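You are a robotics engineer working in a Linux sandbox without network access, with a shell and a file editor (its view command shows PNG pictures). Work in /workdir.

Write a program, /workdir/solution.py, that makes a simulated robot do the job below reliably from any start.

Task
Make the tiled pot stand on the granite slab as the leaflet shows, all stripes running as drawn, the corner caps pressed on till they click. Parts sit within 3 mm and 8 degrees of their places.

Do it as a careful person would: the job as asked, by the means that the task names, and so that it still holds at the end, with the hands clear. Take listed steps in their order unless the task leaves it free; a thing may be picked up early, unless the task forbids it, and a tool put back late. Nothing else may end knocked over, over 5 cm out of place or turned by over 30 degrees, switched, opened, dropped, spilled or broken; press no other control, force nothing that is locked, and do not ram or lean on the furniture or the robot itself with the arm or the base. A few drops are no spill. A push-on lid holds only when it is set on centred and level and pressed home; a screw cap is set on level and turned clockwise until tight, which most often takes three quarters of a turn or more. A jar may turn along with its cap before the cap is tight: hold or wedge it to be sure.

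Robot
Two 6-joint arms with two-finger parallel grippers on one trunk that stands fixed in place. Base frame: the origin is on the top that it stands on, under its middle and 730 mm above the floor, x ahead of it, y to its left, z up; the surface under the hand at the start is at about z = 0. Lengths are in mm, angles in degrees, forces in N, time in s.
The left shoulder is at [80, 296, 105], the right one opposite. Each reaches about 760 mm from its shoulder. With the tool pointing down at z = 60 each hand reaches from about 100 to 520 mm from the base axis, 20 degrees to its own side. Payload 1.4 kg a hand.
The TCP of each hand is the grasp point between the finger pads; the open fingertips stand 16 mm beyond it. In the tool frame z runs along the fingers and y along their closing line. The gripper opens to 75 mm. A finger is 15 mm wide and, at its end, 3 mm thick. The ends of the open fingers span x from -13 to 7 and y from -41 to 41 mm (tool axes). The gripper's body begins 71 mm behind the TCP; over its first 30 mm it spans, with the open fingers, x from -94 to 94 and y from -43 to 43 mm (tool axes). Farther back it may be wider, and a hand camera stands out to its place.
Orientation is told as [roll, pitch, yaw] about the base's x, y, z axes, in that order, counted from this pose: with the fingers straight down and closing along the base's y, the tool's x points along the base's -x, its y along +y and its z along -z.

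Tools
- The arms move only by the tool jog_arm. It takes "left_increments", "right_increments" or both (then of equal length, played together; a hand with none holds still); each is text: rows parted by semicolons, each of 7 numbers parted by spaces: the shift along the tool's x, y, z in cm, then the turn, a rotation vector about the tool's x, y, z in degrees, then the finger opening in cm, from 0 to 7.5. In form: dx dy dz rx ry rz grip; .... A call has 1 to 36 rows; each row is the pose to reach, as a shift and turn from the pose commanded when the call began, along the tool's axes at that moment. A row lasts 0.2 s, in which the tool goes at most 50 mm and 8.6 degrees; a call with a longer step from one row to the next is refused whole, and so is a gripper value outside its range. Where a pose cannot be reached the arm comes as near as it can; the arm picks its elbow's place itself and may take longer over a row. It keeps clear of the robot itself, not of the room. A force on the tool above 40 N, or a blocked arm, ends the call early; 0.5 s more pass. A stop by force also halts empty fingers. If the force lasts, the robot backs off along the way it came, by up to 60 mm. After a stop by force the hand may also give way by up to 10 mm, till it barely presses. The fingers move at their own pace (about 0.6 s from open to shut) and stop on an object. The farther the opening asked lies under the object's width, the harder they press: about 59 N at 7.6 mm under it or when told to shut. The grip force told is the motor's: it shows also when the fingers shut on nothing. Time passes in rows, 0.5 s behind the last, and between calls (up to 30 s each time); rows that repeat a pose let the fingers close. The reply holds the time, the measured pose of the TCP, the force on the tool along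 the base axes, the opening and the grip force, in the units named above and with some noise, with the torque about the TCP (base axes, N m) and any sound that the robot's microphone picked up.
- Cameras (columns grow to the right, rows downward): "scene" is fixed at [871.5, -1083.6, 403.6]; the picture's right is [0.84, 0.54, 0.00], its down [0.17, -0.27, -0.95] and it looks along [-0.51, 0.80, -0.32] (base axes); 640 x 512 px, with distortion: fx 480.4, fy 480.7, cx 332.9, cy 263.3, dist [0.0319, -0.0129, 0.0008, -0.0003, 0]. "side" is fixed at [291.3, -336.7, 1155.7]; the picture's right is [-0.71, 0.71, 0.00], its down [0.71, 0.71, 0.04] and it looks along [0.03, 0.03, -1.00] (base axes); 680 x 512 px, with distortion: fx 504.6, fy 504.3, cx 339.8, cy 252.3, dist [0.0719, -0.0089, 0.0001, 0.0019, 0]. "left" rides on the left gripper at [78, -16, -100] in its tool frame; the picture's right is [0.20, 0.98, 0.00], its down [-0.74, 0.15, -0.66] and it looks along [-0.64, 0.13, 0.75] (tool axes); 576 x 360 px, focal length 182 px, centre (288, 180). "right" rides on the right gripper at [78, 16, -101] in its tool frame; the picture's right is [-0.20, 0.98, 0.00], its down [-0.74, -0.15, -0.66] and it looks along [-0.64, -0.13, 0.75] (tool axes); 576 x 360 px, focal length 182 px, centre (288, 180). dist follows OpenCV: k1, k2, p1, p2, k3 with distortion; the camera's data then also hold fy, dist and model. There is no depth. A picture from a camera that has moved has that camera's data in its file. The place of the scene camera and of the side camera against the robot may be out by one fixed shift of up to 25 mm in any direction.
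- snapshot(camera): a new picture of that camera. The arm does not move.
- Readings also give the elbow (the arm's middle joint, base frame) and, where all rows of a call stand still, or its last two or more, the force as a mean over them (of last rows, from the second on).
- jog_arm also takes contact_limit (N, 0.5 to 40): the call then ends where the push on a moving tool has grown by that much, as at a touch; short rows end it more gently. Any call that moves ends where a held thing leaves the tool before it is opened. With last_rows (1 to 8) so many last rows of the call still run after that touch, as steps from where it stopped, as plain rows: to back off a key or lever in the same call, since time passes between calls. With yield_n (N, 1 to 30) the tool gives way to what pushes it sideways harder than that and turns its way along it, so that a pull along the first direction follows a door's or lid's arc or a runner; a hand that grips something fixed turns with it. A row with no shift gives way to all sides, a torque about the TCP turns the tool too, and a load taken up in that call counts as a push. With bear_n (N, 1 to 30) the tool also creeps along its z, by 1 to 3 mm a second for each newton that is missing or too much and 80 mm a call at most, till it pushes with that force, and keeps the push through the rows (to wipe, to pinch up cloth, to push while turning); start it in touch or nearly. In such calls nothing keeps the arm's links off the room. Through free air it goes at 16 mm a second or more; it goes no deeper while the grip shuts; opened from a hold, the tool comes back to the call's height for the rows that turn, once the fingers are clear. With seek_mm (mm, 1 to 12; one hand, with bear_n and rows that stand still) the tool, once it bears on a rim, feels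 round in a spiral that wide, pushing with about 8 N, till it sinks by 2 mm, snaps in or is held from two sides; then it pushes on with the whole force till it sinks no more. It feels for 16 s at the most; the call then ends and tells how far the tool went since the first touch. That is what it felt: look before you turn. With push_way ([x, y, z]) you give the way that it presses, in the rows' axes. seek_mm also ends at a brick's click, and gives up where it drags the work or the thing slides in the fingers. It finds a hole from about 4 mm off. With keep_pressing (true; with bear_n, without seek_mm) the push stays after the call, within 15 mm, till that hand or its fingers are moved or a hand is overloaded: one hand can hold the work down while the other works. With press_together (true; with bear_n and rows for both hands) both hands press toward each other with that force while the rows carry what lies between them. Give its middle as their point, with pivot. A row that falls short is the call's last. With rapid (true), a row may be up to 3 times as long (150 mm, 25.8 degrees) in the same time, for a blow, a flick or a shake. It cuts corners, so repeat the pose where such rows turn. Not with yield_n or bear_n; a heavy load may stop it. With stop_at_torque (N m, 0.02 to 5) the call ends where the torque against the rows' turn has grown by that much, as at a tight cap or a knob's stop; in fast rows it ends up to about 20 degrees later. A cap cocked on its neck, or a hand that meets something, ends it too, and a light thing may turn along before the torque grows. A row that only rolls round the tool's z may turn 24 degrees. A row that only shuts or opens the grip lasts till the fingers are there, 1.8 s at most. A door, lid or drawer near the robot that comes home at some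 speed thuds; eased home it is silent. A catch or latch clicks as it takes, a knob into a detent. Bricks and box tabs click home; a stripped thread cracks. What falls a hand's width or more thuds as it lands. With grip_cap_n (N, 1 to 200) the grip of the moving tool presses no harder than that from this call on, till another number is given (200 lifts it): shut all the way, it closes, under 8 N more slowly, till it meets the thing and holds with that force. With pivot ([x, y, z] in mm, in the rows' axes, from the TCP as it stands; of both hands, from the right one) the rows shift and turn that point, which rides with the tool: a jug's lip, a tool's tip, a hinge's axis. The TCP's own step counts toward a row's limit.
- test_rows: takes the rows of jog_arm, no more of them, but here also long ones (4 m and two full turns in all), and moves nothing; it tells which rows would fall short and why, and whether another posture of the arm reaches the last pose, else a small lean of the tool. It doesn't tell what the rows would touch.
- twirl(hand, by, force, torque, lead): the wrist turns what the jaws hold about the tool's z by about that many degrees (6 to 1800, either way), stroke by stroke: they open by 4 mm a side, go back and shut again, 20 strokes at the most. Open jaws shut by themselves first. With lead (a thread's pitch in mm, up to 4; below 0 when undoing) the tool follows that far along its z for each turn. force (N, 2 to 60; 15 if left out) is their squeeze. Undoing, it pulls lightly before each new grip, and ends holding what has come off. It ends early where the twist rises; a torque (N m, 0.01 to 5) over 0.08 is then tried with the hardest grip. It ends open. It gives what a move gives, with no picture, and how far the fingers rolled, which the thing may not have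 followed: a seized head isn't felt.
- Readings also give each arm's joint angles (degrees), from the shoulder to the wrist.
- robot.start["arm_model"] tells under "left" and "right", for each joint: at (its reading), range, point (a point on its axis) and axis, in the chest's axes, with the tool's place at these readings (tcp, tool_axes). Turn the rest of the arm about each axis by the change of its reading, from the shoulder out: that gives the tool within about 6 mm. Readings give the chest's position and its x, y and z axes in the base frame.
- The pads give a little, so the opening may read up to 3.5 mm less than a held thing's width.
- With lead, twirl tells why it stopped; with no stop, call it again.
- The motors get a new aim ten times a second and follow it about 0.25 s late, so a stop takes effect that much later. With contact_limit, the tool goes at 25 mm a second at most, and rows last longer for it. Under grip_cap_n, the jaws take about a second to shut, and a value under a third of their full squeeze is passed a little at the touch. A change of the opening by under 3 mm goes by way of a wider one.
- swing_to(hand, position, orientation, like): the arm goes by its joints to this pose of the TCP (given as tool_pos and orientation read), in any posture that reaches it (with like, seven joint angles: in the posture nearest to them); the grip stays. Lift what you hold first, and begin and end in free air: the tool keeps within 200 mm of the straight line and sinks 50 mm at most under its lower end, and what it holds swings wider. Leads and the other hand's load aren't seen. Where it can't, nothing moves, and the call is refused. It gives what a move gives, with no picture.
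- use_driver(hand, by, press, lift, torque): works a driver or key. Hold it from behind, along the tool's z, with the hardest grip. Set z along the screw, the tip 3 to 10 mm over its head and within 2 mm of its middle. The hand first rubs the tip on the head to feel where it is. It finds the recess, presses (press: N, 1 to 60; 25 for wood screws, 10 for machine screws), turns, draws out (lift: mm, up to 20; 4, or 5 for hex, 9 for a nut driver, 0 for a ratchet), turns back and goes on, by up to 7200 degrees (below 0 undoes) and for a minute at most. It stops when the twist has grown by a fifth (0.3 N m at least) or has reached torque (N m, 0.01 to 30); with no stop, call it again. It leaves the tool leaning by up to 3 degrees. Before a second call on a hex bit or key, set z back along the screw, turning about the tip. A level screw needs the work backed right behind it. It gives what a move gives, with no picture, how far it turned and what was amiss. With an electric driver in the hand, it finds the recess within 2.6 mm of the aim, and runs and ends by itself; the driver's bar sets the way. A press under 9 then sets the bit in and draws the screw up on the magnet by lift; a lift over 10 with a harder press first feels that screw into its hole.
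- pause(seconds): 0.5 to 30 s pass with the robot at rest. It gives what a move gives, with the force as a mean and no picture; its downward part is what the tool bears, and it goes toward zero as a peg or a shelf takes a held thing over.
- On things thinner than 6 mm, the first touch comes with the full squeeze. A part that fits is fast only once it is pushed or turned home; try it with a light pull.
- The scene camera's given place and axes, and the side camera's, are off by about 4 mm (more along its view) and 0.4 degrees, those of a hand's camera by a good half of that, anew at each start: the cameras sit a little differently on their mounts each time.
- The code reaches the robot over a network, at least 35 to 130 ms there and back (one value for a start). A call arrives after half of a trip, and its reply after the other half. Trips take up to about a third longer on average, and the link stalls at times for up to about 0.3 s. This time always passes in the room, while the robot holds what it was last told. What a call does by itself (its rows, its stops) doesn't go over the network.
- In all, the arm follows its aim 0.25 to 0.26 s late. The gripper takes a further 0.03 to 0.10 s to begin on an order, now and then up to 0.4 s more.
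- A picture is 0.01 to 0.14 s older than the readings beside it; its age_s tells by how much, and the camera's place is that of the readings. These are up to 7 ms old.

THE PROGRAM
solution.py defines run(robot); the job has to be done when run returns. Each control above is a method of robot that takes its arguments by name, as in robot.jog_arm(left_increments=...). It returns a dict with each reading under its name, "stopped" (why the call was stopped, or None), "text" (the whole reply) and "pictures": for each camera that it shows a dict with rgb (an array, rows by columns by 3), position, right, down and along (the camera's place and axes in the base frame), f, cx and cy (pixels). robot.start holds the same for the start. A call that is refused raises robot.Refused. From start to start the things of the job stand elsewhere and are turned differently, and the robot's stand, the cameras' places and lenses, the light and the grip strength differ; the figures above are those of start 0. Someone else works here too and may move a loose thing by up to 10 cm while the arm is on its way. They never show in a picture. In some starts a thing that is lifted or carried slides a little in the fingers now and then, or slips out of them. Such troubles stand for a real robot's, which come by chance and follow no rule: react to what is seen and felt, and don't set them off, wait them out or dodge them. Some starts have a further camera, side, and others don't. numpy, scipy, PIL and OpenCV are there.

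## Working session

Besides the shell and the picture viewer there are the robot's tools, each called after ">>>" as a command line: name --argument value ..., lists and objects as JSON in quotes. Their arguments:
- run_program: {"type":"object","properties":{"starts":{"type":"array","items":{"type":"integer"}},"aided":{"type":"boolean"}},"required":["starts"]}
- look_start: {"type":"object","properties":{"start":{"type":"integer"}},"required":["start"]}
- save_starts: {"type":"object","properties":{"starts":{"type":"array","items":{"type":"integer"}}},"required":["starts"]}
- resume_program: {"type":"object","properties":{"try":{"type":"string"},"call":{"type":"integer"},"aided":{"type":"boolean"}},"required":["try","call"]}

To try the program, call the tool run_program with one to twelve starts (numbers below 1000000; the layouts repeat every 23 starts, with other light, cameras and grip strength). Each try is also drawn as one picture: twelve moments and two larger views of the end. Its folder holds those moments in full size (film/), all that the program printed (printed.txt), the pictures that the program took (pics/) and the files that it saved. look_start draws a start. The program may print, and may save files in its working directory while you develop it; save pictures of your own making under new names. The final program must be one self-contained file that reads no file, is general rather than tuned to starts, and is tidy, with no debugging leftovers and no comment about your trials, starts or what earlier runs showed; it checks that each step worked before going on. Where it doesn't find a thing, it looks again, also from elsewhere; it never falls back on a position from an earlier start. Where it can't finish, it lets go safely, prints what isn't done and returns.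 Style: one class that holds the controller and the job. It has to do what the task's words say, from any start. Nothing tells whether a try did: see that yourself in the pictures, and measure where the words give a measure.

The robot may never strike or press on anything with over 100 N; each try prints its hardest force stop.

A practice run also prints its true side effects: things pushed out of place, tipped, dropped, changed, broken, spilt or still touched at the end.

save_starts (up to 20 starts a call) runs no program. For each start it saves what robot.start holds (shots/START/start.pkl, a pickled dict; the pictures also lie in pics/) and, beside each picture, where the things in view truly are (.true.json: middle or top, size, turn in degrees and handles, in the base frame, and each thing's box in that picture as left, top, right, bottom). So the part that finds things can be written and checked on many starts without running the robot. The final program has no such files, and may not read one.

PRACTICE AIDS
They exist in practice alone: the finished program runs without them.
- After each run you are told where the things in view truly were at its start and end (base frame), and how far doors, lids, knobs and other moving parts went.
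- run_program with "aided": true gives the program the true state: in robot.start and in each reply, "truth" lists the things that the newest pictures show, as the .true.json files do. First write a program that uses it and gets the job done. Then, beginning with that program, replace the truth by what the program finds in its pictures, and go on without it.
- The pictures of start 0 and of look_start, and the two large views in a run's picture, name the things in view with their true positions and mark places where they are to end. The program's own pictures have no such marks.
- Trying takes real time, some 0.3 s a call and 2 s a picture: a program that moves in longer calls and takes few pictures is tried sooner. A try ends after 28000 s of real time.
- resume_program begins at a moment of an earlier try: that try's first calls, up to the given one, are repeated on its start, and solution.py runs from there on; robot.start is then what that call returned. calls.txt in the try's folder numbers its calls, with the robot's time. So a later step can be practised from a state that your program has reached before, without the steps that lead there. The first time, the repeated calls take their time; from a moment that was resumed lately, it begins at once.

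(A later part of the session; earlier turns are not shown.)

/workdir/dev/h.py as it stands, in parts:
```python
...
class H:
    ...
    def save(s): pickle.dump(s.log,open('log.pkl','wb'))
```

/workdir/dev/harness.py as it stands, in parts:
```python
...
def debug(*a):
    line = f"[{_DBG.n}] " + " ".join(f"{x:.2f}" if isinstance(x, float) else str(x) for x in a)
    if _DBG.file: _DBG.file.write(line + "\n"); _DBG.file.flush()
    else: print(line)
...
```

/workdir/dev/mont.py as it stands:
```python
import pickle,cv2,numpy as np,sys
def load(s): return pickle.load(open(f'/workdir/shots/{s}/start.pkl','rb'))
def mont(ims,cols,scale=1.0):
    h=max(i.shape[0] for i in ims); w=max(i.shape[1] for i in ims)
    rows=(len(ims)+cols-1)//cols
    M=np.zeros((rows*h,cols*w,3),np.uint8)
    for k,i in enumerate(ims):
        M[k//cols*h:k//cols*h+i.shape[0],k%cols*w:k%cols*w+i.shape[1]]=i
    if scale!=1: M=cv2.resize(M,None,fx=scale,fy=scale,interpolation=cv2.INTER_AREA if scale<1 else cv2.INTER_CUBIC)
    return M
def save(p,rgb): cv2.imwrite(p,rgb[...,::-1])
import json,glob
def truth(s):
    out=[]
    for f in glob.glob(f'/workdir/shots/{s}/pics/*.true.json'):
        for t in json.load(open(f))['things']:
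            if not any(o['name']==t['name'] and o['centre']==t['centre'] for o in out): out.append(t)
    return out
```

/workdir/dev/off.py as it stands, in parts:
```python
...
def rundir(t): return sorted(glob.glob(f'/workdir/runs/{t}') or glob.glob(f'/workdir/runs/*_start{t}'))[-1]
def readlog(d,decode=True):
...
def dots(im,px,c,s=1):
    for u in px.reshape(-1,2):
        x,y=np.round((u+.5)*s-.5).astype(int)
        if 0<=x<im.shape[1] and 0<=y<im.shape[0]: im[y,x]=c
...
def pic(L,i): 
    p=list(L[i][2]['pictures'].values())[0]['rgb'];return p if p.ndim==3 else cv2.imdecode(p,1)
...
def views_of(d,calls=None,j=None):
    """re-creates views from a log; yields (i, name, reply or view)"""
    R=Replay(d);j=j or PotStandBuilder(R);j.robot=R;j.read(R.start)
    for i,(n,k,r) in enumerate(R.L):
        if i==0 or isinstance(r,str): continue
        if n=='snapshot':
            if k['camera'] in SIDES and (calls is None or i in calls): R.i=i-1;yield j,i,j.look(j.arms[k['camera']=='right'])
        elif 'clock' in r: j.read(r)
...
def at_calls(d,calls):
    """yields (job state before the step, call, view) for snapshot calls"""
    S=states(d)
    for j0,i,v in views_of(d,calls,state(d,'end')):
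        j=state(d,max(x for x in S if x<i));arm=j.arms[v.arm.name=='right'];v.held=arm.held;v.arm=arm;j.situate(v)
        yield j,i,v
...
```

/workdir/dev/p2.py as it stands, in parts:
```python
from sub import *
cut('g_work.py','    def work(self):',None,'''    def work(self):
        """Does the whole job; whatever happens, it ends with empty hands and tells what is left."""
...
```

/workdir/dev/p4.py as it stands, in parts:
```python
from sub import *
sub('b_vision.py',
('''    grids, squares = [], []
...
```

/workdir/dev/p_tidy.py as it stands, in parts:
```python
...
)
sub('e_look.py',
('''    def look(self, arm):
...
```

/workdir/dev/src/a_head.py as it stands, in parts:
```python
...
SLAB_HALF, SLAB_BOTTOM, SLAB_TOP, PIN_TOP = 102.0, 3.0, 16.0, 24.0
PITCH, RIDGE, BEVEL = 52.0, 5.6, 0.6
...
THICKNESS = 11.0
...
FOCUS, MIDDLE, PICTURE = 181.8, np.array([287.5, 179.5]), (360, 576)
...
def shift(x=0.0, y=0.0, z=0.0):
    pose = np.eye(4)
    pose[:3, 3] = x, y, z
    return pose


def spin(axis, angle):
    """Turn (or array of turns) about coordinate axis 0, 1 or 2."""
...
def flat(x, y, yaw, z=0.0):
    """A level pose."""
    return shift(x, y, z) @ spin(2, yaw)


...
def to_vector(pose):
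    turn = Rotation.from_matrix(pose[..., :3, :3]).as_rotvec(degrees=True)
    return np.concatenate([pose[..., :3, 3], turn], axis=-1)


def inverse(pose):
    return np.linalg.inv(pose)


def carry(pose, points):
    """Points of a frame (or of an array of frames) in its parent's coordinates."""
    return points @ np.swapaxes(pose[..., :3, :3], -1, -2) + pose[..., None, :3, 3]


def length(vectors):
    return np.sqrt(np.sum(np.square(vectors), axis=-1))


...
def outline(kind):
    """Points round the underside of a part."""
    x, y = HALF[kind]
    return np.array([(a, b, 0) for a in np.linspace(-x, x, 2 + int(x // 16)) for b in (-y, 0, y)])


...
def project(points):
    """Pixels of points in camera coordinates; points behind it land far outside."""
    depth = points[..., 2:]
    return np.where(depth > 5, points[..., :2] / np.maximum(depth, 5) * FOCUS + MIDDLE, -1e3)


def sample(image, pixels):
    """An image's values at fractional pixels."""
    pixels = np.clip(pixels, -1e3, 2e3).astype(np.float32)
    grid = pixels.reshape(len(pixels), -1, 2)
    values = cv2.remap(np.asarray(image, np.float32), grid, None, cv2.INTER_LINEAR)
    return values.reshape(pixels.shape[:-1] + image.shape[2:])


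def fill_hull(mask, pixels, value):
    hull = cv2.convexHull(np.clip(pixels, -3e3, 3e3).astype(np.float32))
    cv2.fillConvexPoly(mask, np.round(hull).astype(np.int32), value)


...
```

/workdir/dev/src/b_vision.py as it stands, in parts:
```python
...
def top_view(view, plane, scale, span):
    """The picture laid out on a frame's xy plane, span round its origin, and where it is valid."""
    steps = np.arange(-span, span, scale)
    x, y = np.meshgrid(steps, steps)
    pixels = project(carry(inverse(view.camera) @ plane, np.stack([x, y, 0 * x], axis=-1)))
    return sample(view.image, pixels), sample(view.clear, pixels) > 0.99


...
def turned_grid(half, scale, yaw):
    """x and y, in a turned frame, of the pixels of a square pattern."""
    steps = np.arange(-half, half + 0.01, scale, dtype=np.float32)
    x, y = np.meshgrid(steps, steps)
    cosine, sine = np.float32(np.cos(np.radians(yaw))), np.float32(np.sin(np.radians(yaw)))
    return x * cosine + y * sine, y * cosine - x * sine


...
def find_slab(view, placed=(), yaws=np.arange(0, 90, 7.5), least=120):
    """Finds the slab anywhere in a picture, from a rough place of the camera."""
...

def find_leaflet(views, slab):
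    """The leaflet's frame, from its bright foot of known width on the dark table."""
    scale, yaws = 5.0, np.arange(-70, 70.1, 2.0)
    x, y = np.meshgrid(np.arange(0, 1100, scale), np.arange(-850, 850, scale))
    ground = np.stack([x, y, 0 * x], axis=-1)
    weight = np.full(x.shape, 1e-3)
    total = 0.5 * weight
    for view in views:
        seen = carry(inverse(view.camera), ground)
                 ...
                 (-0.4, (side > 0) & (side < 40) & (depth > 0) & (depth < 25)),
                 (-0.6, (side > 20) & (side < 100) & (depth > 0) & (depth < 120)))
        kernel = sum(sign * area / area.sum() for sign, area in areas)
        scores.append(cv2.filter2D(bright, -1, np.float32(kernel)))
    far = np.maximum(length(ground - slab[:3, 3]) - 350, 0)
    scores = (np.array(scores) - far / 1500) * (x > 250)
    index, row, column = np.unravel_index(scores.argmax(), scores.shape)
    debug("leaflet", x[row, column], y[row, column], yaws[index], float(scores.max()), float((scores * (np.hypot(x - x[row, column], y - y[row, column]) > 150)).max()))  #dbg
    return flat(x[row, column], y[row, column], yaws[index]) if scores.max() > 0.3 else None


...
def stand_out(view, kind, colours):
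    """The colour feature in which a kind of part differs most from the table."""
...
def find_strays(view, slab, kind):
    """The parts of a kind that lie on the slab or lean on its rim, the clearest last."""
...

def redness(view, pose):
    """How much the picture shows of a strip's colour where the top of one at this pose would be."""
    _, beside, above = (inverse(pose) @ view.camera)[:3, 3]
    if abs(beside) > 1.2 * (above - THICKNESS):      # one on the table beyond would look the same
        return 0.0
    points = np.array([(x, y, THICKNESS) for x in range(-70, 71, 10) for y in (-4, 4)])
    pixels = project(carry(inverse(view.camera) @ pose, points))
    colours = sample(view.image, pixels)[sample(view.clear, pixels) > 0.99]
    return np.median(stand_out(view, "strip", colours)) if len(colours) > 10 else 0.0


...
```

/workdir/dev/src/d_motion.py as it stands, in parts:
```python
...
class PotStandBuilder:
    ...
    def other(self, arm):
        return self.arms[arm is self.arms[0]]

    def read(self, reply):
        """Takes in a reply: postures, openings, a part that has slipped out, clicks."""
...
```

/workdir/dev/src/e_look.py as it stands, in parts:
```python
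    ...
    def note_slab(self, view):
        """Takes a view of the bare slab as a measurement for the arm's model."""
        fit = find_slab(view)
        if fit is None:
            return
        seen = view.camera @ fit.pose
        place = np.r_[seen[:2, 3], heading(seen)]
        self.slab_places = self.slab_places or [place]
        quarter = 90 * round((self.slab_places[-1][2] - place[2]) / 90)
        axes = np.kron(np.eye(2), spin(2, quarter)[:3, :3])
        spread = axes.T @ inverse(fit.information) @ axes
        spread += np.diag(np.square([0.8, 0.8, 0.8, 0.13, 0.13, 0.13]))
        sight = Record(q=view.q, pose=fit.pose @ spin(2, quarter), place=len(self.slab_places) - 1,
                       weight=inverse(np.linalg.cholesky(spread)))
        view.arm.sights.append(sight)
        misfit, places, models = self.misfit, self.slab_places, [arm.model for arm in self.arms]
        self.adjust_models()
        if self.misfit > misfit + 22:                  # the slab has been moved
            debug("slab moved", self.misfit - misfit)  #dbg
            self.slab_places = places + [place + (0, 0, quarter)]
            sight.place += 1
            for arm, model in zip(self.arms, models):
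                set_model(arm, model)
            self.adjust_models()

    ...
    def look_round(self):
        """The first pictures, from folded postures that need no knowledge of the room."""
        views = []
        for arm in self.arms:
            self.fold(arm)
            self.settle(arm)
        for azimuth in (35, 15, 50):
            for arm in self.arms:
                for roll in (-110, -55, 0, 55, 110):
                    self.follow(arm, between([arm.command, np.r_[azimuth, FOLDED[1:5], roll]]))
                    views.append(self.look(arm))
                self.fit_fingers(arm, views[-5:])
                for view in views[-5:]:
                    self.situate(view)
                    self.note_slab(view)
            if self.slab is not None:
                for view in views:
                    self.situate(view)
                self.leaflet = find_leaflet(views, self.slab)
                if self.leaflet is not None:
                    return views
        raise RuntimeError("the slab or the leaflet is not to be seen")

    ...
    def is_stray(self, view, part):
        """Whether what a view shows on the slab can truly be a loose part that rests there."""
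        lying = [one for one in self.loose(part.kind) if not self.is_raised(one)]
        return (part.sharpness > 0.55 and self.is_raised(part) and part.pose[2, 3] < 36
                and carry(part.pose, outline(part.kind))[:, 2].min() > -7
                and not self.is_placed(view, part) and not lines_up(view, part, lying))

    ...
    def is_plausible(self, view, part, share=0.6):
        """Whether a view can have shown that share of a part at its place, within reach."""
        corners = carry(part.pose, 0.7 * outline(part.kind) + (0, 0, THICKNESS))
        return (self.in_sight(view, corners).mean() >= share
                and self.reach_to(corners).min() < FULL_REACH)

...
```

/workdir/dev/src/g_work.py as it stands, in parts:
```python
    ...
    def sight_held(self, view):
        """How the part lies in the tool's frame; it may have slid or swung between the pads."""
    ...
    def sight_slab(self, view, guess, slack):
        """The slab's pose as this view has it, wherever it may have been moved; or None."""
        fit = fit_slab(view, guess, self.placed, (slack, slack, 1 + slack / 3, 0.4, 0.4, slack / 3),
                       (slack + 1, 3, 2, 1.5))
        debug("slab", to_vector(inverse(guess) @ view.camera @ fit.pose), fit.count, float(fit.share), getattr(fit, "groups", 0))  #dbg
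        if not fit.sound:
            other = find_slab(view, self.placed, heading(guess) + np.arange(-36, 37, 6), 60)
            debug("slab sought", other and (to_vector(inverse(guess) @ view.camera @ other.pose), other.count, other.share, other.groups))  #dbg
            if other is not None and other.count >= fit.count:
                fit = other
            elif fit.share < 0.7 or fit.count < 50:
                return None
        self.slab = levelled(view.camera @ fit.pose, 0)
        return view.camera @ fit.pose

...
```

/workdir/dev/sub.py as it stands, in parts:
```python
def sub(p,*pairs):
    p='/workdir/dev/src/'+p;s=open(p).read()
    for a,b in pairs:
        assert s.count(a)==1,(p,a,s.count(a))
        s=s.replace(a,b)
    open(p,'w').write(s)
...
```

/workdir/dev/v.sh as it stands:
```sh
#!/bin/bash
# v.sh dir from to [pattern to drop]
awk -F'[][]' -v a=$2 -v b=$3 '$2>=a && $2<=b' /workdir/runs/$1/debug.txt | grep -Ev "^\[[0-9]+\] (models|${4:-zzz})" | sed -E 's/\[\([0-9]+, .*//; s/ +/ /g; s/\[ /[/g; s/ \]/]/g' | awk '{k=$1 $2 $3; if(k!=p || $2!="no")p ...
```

```bash
cd /workdir/dev; cat > p5.py <<'E'
from sub import *
sub('e_look.py',
('''        fit = find_slab(view)
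        if fit is None:
''','''        fit = find_slab(view)
        if fit is None or not fit.sound:
'''),
('''        leaflet = find_leaflet(views, self.slab)
        self.leaflet = self.leaflet if''','''        leaflet = find_leaflet(views, self.slab, 0.5)
        self.leaflet = self.leaflet if'''),
('''                self.leaflet = find_leaflet(views, self.slab)
''','''                self.leaflet = find_leaflet(views, self.slab, 0.3)
'''))
sub('b_vision.py',('def find_leaflet(views, slab):','def find_leaflet(views, slab, least):'),('if scores.max() > 0.3 else None','if scores.max() > least else None'))
sub('g_work.py',('''            if other is not None and other.count >= fit.count:
''','''            if other is not None and other.count >= fit.count and (
                    other.sound or length((view.camera @ other.pose - guess)[:2, 3]) < 25):
'''))
E
PYTHONPATH=. python3 p5.py
sel='INJECT|LOST|choose|shove|search|glimpse|near|no room|closed|spot|JUDGE|no route'
for a in "176 257 330" "183 86 150" "183 563 640" "145 347 420"; do set -- $a; echo "== $1"; ./v.sh 022_start$1 $2 $3 | grep -E "$sel" | cut -c1-120 | head -18; done
```

```text
== 176
[257] INJECT strip 3 [-75.98 30.21 90.85]
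[259] LOST strip 10.10 [264.5 -34.6 108.3]
[265] JUDGE strip [-2.28 1.06 0.21 -0.03 -0.07 0.15] 0.48 0.00 False
[265] search slab strip 9
[267] JUDGE strip [-4.44 -6.75 -1.56 -0.08 0.04 0.09] 0.77 0.08 False
[267] search slab strip 9
[269] JUDGE strip [-3.07 -0.13 -0.16 -0. 0.01 0.16] 0.72 0.03 False
[269] search slab strip 9
[271] JUDGE strip [2.75 1.01 -0.75 -0.02 -0.34 -0.06] 0.65 0.04 False
[271] search slab strip 9
[274] JUDGE strip [-2.1 -4.83 -0.59 0.01 0.7 -2.17] 0.45 0.02 False
[274] search slab strip 9
[276] search strip right 7.66 9
[278] search strip right 5.83 9
[283] search strip left 3.44 9
[285] search strip left 3.14 9
[287] search strip left 3.14 9
[291] search strip right 1.46 9
== 183
[86] INJECT cap 1 [-80.61 84.77 48.3]
[88] LOST cap 8.90 [230.1 -47.8 73.2]
[91] choose cap right [266.13 -78.89] tilt 0.00 -96.45
[102] choose cap right [267.61 -79.27] tilt 12.00 -95.15
[113] choose cap right [269.52 -77.01] tilt 0.00 -95.68
[124] choose cap right [267.42 -78.59] tilt 12.00 -95.65
[124] shove cap right [267.42 -78.59] [3.13 59.92 0.] 0.00 [0. 0. 11.]
[132] near []
[132] choose cap right [460.98 -126.74] tilt 12.00 4.01
[137] closed 17.70
[149] JUDGE cap [0.66 -0.1 -0.28 -0.11 -0.35 -0.] 0.98 1.00 True
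== 183
[563] INJECT strip 2 [-8.85 88.57 53.35]
[565] LOST strip 10.10 [316.2 -41.1 73.7]
[568] choose strip right [289.21 -73.82] tilt 12.00 -95.99
[571] choose strip right [258.98 -82.8] tilt 31.00 -94.43
[573] choose strip right [371.07 -51.51] tilt 12.00 -93.16
[575] shove strip right [462.64 -254.88] [-15.83 16.69 0.] 0.00 [-72.36 -20.68 2.5]
[582] near [(array([458.2 , -303.15]), True, 0.649665117263794)]
[582] choose strip right [445.5 -259.61] tilt 0.00 57.28
[584] near []
[584] shove strip right [458.2 -303.15] [-27.82 3.18 0.] 0.00 [0. 0. 18.]
[586] near [(array([463.42, -257.3]), False, 1.0), (array([463.51, -256.99]), False, 1.0)]
[586] choose strip right [463.42 -257.3] tilt 0.00 4.50
[591] closed 17.20
[601] JUDGE strip [0.45 -1.33 -0.03 -0. 0.13 -0.13] 0.74 0.90 True
[603] search strip right 66.50 9
[605] search strip right 23.38 9
[608] search strip right 8.09 9
[610] search strip right 5.97 9
== 145
[347] INJECT centre 0 [65.55 -9.58 49.17]
[350] LOST centre 39.80 [307.7 -42.4 76.2]
[360] JUDGE centre [-1.45 -0.09 -3.92 -0.61 11.24 0.57] 0.29 -0.04 False
[360] search slab centre 7
[362] JUDGE centre [2.14 -0.89 2.6 -7.5 -0.08 1.08] 0.30 0.17 False
[362] search slab centre 7
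[364] JUDGE centre [0.3 -0.71 -2.38 0.85 -0.33 0.15] 0.50 0.21 False
[364] search slab centre 7
[366] JUDGE centre [-1.41 -1.19 -3.37 -3.81 1.08 0.5] 0.41 0.20 False
[366] search slab centre 7
[368] JUDGE centre [0.68 3.15 0.61 1.35 -3.79 -0.84] 0.32 0.12 False
[368] search slab centre 7
[370] search centre right 6.77 7
[372] search centre right 5.49 7
[377] search centre left 3.46 8
[379] search centre left 2.63 8
[381] search centre left 2.63 8
[386] search centre right 1.66 8
```

```bash
cd /workdir/dev; cat > t89.py <<'E'
from off import *
ims=[]
for a in sys.argv[1:]:
    s,calls=a.split(':'); L=readlog(rundir(s if '_' in s else '02?_start'+s),False)
    for i in map(int,calls.split(',')):
        while L[i][0]!='snapshot': i+=1
        im=np.clip(pic(L,i)[:270,60:516]*1.15,0,255).astype(np.uint8);cv2.putText(im,f'{s}:{i}',(2,14),0,.5,(0,255,0));ims.append(im)
save('a.png',mont(ims,3))
E
python3 t89.py 176:265,267,269 183:104,124,132 183:568,571,573 145:360,362,364
```

```text
(no output)
```

View /workdir/dev/a.png

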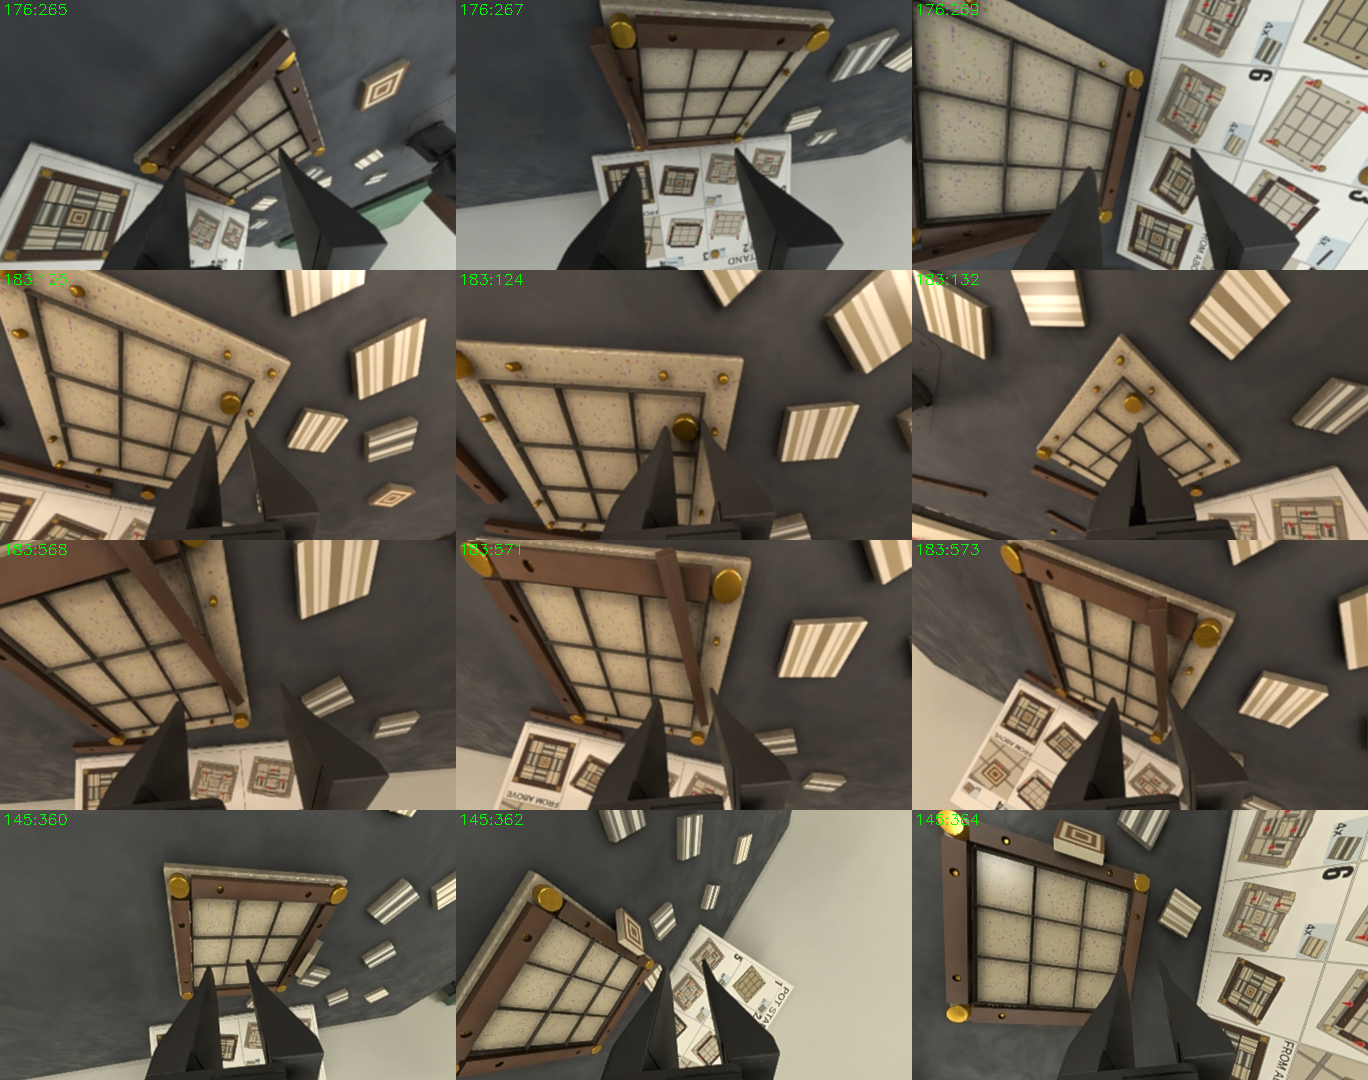

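```bash
cd /workdir/dev; sel='INJECT|LOST|choose|shove|search|glimpse|near|no room|closed|spot|no route'; ./v.sh 022_start160 196 420 | grep -E "$sel" | cut -c1-110 | awk '{k=$2 $3; if(k!=p)print; p=k}' | head -24; grep -n "def at_calls" -A14 off.py; cat > t90.py <<'E'
from off import *
import off; off.debug=lambda *a:0
d=rundir('022_start145')
for j,i,v in at_calls(d,[360,362,364,366,368]):
    slab=j.sight_slab(v,j.slab,6)
    f=find_strays(v,j.slab,'centre')
    print(i,[(to_vector(inverse(j.slab)@p.pose).round(),round(p.share,2),round(p.likeness,2),round(p.sharpness,2),j.is_stray(v,p),j.is_plausible(v,p)) for p in f[-2:]])
print(carry(inverse(j.slab),np.array([[338,72,20.]])))
E
python3 t90.py
```

```text
[196] INJECT strip 3 [90.34 -6.77 48.18]
[198] LOST strip 10.00 [412.4 -129.7 73.8]
[201] choose strip right [421.3 -168.14] tilt 39.00 -43.60
[212] search strip right 32.17 10
[240] near []
[240] glimpse strip [-78.8 -1049.71] None
[240] search strip right 0.84 10
[263] search slab strip 11
[263] choose strip right [421.49 -166.89] tilt 39.00 -43.81
[273] search strip right 36.91 10
[312] search slab strip 11
[312] choose strip right [421.75 -167.22] tilt 39.00 -43.80
[322] search strip right 37.89 10
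[363] search slab strip 11
[363] choose strip right [419.87 -168.48] tilt 39.00 -43.93
[373] search strip right 38.21 10
[413] search slab strip 11
[413] choose strip right [422. -167.89] tilt 33.00 -44.68
[418] closed 17.00
[419] spot [180. -450.]
61:def at_calls(d,calls):
62-    """yields (job state before the step, call, view) for snapshot calls"""
63-    S=states(d)
64-    for j0,i,v in views_of(d,calls,state(d,'end')):
65-        j=state(d,max(x for x in S if x<i));arm=j.arms[v.arm.name=='right'];v.held=arm.held;v.arm=arm;j.situate(v)
66-        yield j,i,v
67-def overlay(v,fits,box=(188,70,388,230),s=4):
68-    im=cv2.resize(np.clip(v.image*1.3,0,255).astype(np.uint8),None,fx=s,fy=s,interpolation=cv2.INTER_CUBIC)
69-    for P,e,met in fits:
70-        for u,m in zip(project(carry(P,e[:,:3])),met): cv2.circle(im,tuple(np.round((u+.5)*s-.5).astype(int)),1,(0,255,0) if m else (255,0,0),-1)
71-    return im[box[1]*s:box[3]*s,box[0]*s:box[2]*s]
360 []
362 []
364 []
366 []
368 []
[[105.34 -21.7   20.  ]]
```

```bash
cd /workdir/dev; ./v.sh 022_start160 201 212 'descend' | cut -c1-120; cat > t90.py <<'E'
from off import *
import off; off.debug=lambda *a:0
d=rundir('022_start145'); ims=[]
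for j,i,v in at_calls(d,[360,362,364,366,368]):
    slab=j.sight_slab(v,j.slab,6)
    for tilt in (36,50,60):
        plane=j.slab@shift(z=SLAB_TOP+RIDGE)@flat(SLAB_HALF,0,0)@spin(1,tilt)
        eye=(inverse(plane)@v.camera)[:3,3]; print(i,tilt,round(eye[2]/length(eye),2),round(length(eye)),end=' | ')
        top,valid=top_view(v,plane@shift(x=10,z=11),1.0,83)
        ims.append(np.clip(top*1.2,0,255).astype(np.uint8))
    print()
save('b.png',mont(ims,9))
E
python3 t90.py; python3 t89.py 160:201,205,211
```

```text
[201] choose strip right [421.3 -168.14] tilt 39.00 -43.60
[205] part strip [-1.67 0.17 -0.24 1.48 -0.22 -0.25] z 22.36 1.00 0.88
[208] part strip [0.59 1.43 0.31 -0.11 0.21 0.23] z 23.17 0.96 0.33
[212] search strip right 32.17 10
360 36 0.13 320 | 360 50 -0.08 320 | 360 60 -0.22 320 | 
362 36 0.54 269 | 362 50 0.41 269 | 362 60 0.31 269 | 
364 36 0.53 258 | 364 50 0.31 258 | 364 60 0.14 258 | 
366 36 0.3 313 | 366 50 0.07 313 | 366 60 -0.11 313 | 
368 36 -0.15 305 | 368 50 -0.37 305 | 368 60 -0.52 305 | 
```

View /workdir/dev/b.png

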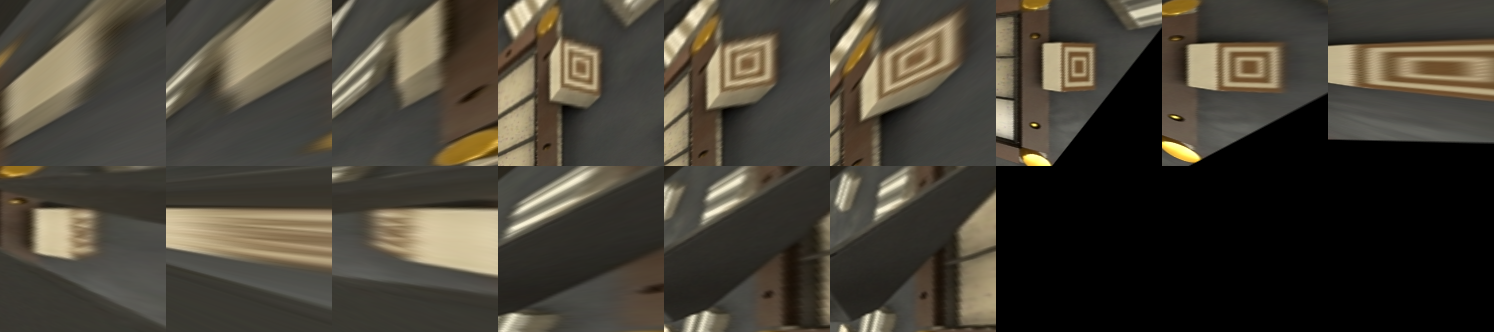

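View /workdir/dev/a.png

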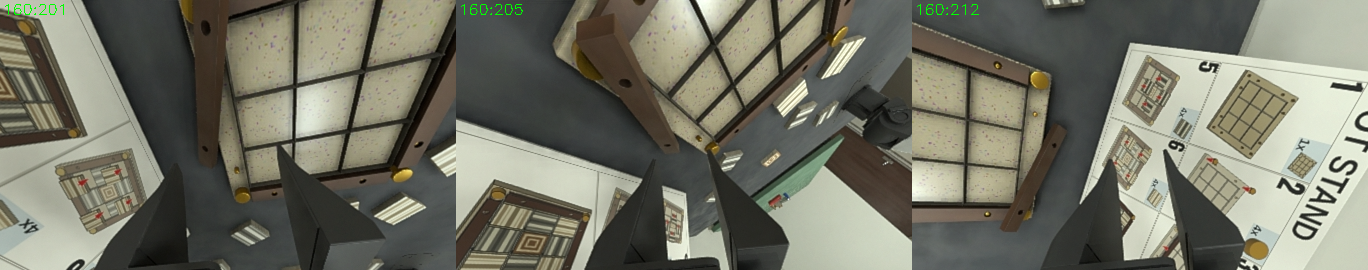

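```bash
cd /workdir/dev; cat > p6.py <<'E'
from sub import *
sub('b_vision.py',
('''def redness(view, pose):
''','''def spare_brown(view, slab, placed):
    """A picture's evidence for a loose strip: 1 on brown that no placed part explains, down to -1."""
    brown = ((stand_out(view, "strip", view.image) > 0.03)
             & (stand_out(view, "cap", view.image) < 0.25)
             & (stand_out(view, "grey", view.image) < 1.7))
    explained = np.zeros(PICTURE, np.uint8)
    for part in placed:
        corners = np.vstack([outline(part.kind) + (0, 0, z) for z in (0, THICKNESS)])
        seen = carry(inverse(view.camera) @ slab @ part.pose, corners)
        if seen[:, 2].min() > 5:
            fill_hull(explained, project(seen), 1)
    explained = cv2.dilate(explained, np.ones((3, 3), np.uint8))
    return cv2.GaussianBlur(np.float32(view.clear * (brown * (2.0 - explained) - 1)), (0, 0), 1)


def find_rod(sightings, placed):
    """The rough pose of a strip that lies anyhow on the slab, in the slab's frame; or None.

    It is the rod that best fits the spare brown of all these (view, slab's pose in it).
    """
    maps = [(inverse(view.camera) @ slab, spare_brown(view, slab, placed))
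            for view, slab in sightings]
    body = np.array([(x, y, z) for x in np.linspace(-75, 75, 9)
                     for y, z in ((-5, 0), (5, 0), (0, -5), (0, 5))])
    random = np.random.default_rng(0)
    rods = random.uniform((-170, -170, 10, 0, -15), (170, 170, 45, 180, 15), (30000, 5))
    for stride in np.geomspace(10, 0.5, 12):
        poses = spin(2, rods[:, 3]) @ spin(1, rods[:, 4])
        poses[:, :3, 3] = rods[:, :3]
        points = carry(poses, body)
        scores = np.mean([sample(evidence, project(carry(slab, points))).mean(axis=1)
                          for slab, evidence in maps], axis=0)
        best = np.argsort(-scores)[:40]
        rods = rods[best] + stride * random.normal(size=(60, 40, 5)) * (1, 1, 0.5, 0.7, 0.5)
        rods = rods.reshape(-1, 5)
    debug("rod", to_vector(poses[best[0]]), float(scores[best[0]]))  #dbg
    return poses[best[0]] @ shift(z=-THICKNESS / 2) if scores[best[0]] > 0.2 else None


def redness(view, pose):
'''))
E
PYTHONPATH=. python3 p6.py; cat > t91.py <<'E'
from off import *
import off
ims=[]
def go(run,calls,true=None):
    d=rundir(run); S=[]
    off.debug=lambda *a:0
    for j,i,v in at_calls(d,calls):
        slab=j.sight_slab(v,j.slab,6)
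        if slab is not None: S.append((v,slab))
    off.debug=print
    t=time.time(); r=find_rod(S,j.placed); print(run,len(S),round(time.time()-t,1),true and to_vector(inverse(j.slab)@flat(*true)))
    for v,slab in S[:3]:
        e=spare_brown(v,slab,j.placed); im=np.dstack([np.uint8(127+127*e)]*3).copy()
        if r is not None: dots(im,project(carry(inverse(v.camera)@slab@r,np.array([(x,0,5.5) for x in range(-78,79,2)]))),(255,0,0))
        ims.append(im[:260,60:516])
def calls(run,a,b,pat='search slab'):
    return [int(m) for m in re.findall(r'\[(\d+)\] '+pat,open(rundir(run)+'/debug.txt').read()) if a<=int(m)<=b][:5]
go('022_start176',calls('022_start176',260,280),(321,-104,-174,36))
go('022_start183',calls('022_start183',603,700),(288,-71,-161,33))
go('022_start160',[201,205,212,263])
go('022_start145',[360,362,364,366,368])
save('a.png',mont(ims,3))
E
python3 t91.py
```

```text
rod [-95.47  18.68  39.32  -2.84   2.37 100.4 ] 0.2575762867927551
022_start176 5 2.0 [-92.58  17.77  36.     0.     0.    97.72]
rod [-31.35  70.9   28.22  -0.61   4.63  14.89] 0.7757315039634705
022_start183 4 1.8 [ -32.32   72.58   33.     -0.     -0.   -164.23]
rod [ 99.26 -27.9   23.39 -13.56  19.57  68.51] 0.876703143119812
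022_start160 4 1.8 None
rod [-187.31  199.86   57.86   -1.25    7.36   19.17] 0.0
022_start145 5 2.2 None
```

View /workdir/dev/a.png

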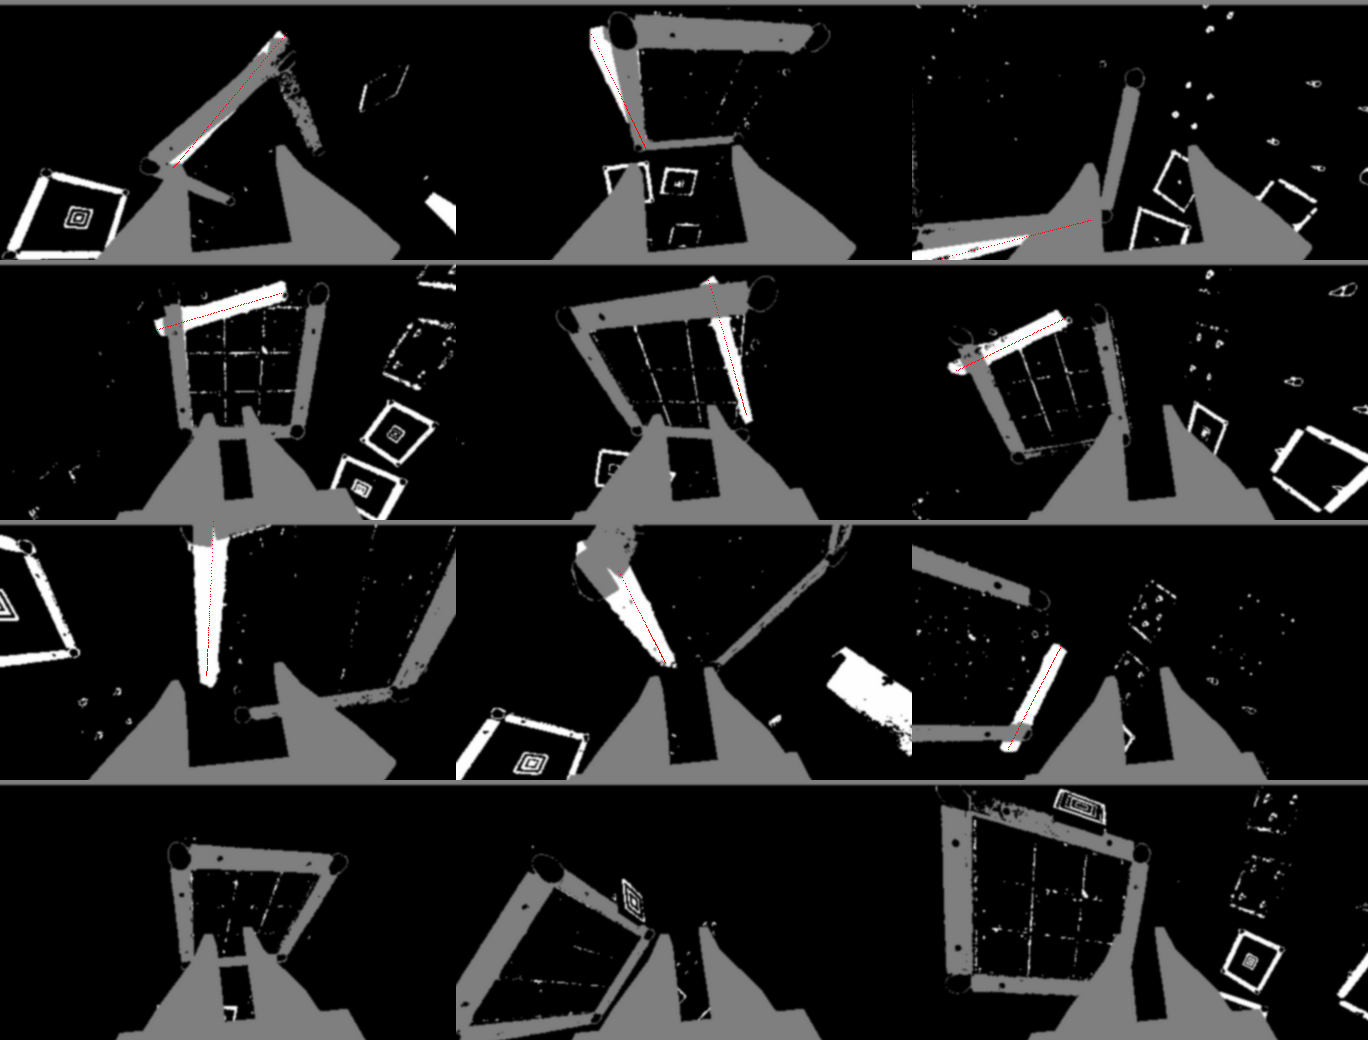

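```bash
cd /workdir/dev; cat > t92.py <<'E'
from off import *
import off; off.debug=lambda *a:0
from multiprocessing import Pool
def rough(view,pose):
    x,y=(a.ravel() for a in turned_grid(6,0.75,0)); keep=np.hypot(x,y)<5.6; x,y=x[keep],y[keep]
    px=project(carry(inverse(view.camera)@pose,np.c_[x,y,0*x+THICKNESS]))
    shade=np.log(sample(view.image,px)[:,:2].mean(1)+10)
    A=np.c_[x,y,np.ones(len(x))]; r=shade-A@np.linalg.lstsq(A,shade,rcond=None)[0]
    return r.std(), (sample(view.clear,px)>0.99).mean(), px.mean(0)
def one(d):
    out=[]; txt=open(d+'/debug.txt').read()
    calls=[int(m) for m in re.findall(r'\[(\d+)\] MISS cap 6',txt)][:7]
    if not calls: return []
    for j,i,v in at_calls(d,calls):
        arm=v.arm
        if arm.held is None: continue
        P=v.tool@j.sight_held(v); r,c,u=rough(v,P); x,y=np.int32(u)
        out.append((round(float(r),3),d[-12:],i,round(float(c),2),v.image[y-20:y+20,x-20:x+20]))
    return out
R=sorted(sum(Pool(2).map(one,sorted(glob.glob('/workdir/runs/02[012]_*'))),[]),key=lambda r:-r[0])
print(len(R)); print([r[:4] for r in R[:22]])
ims=[]
for r in R[:30]:
    im=cv2.resize(r[4],None,fx=3,fy=3,interpolation=cv2.INTER_CUBIC); cv2.putText(im,f'{r[0]}',(2,14),0,.5,(0,255,0)); ims.append(im)
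save('a.png',mont(ims,10))
E
python3 t92.py
```

```text
103
[(0.431, '022_start148', 154, 0.97), (0.422, '022_start148', 203, 0.97), (0.409, '022_start148', 135, 0.95), (0.409, '022_start148', 233, 0.95), (0.389, '022_start148', 184, 0.95), (0.34, '022_start152', 188, 0.97), (0.334, '022_start152', 158, 0.95), (0.315, '022_start152', 237, 0.95), (0.308, '022_start152', 139, 0.96), (0.306, '022_start152', 90, 0.99), (0.297, '022_start152', 207, 0.97), (0.296, '022_start152', 109, 0.99), (0.275, '021_start121', 86, 0.94), (0.267, '021_start126', 85, 0.97), (0.221, '021_start116', 123, 0.97), (0.206, '021_start124', 91, 0.97), (0.188, '021_start120', 95, 0.95), (0.174, '021_start121', 225, 0.93), (0.166, '021_start124', 141, 0.99), (0.151, '021_start131', 81, 0.99), (0.144, '021_start115', 94, 0.97), (0.14, '022_start183', 516, 0.98)]
```

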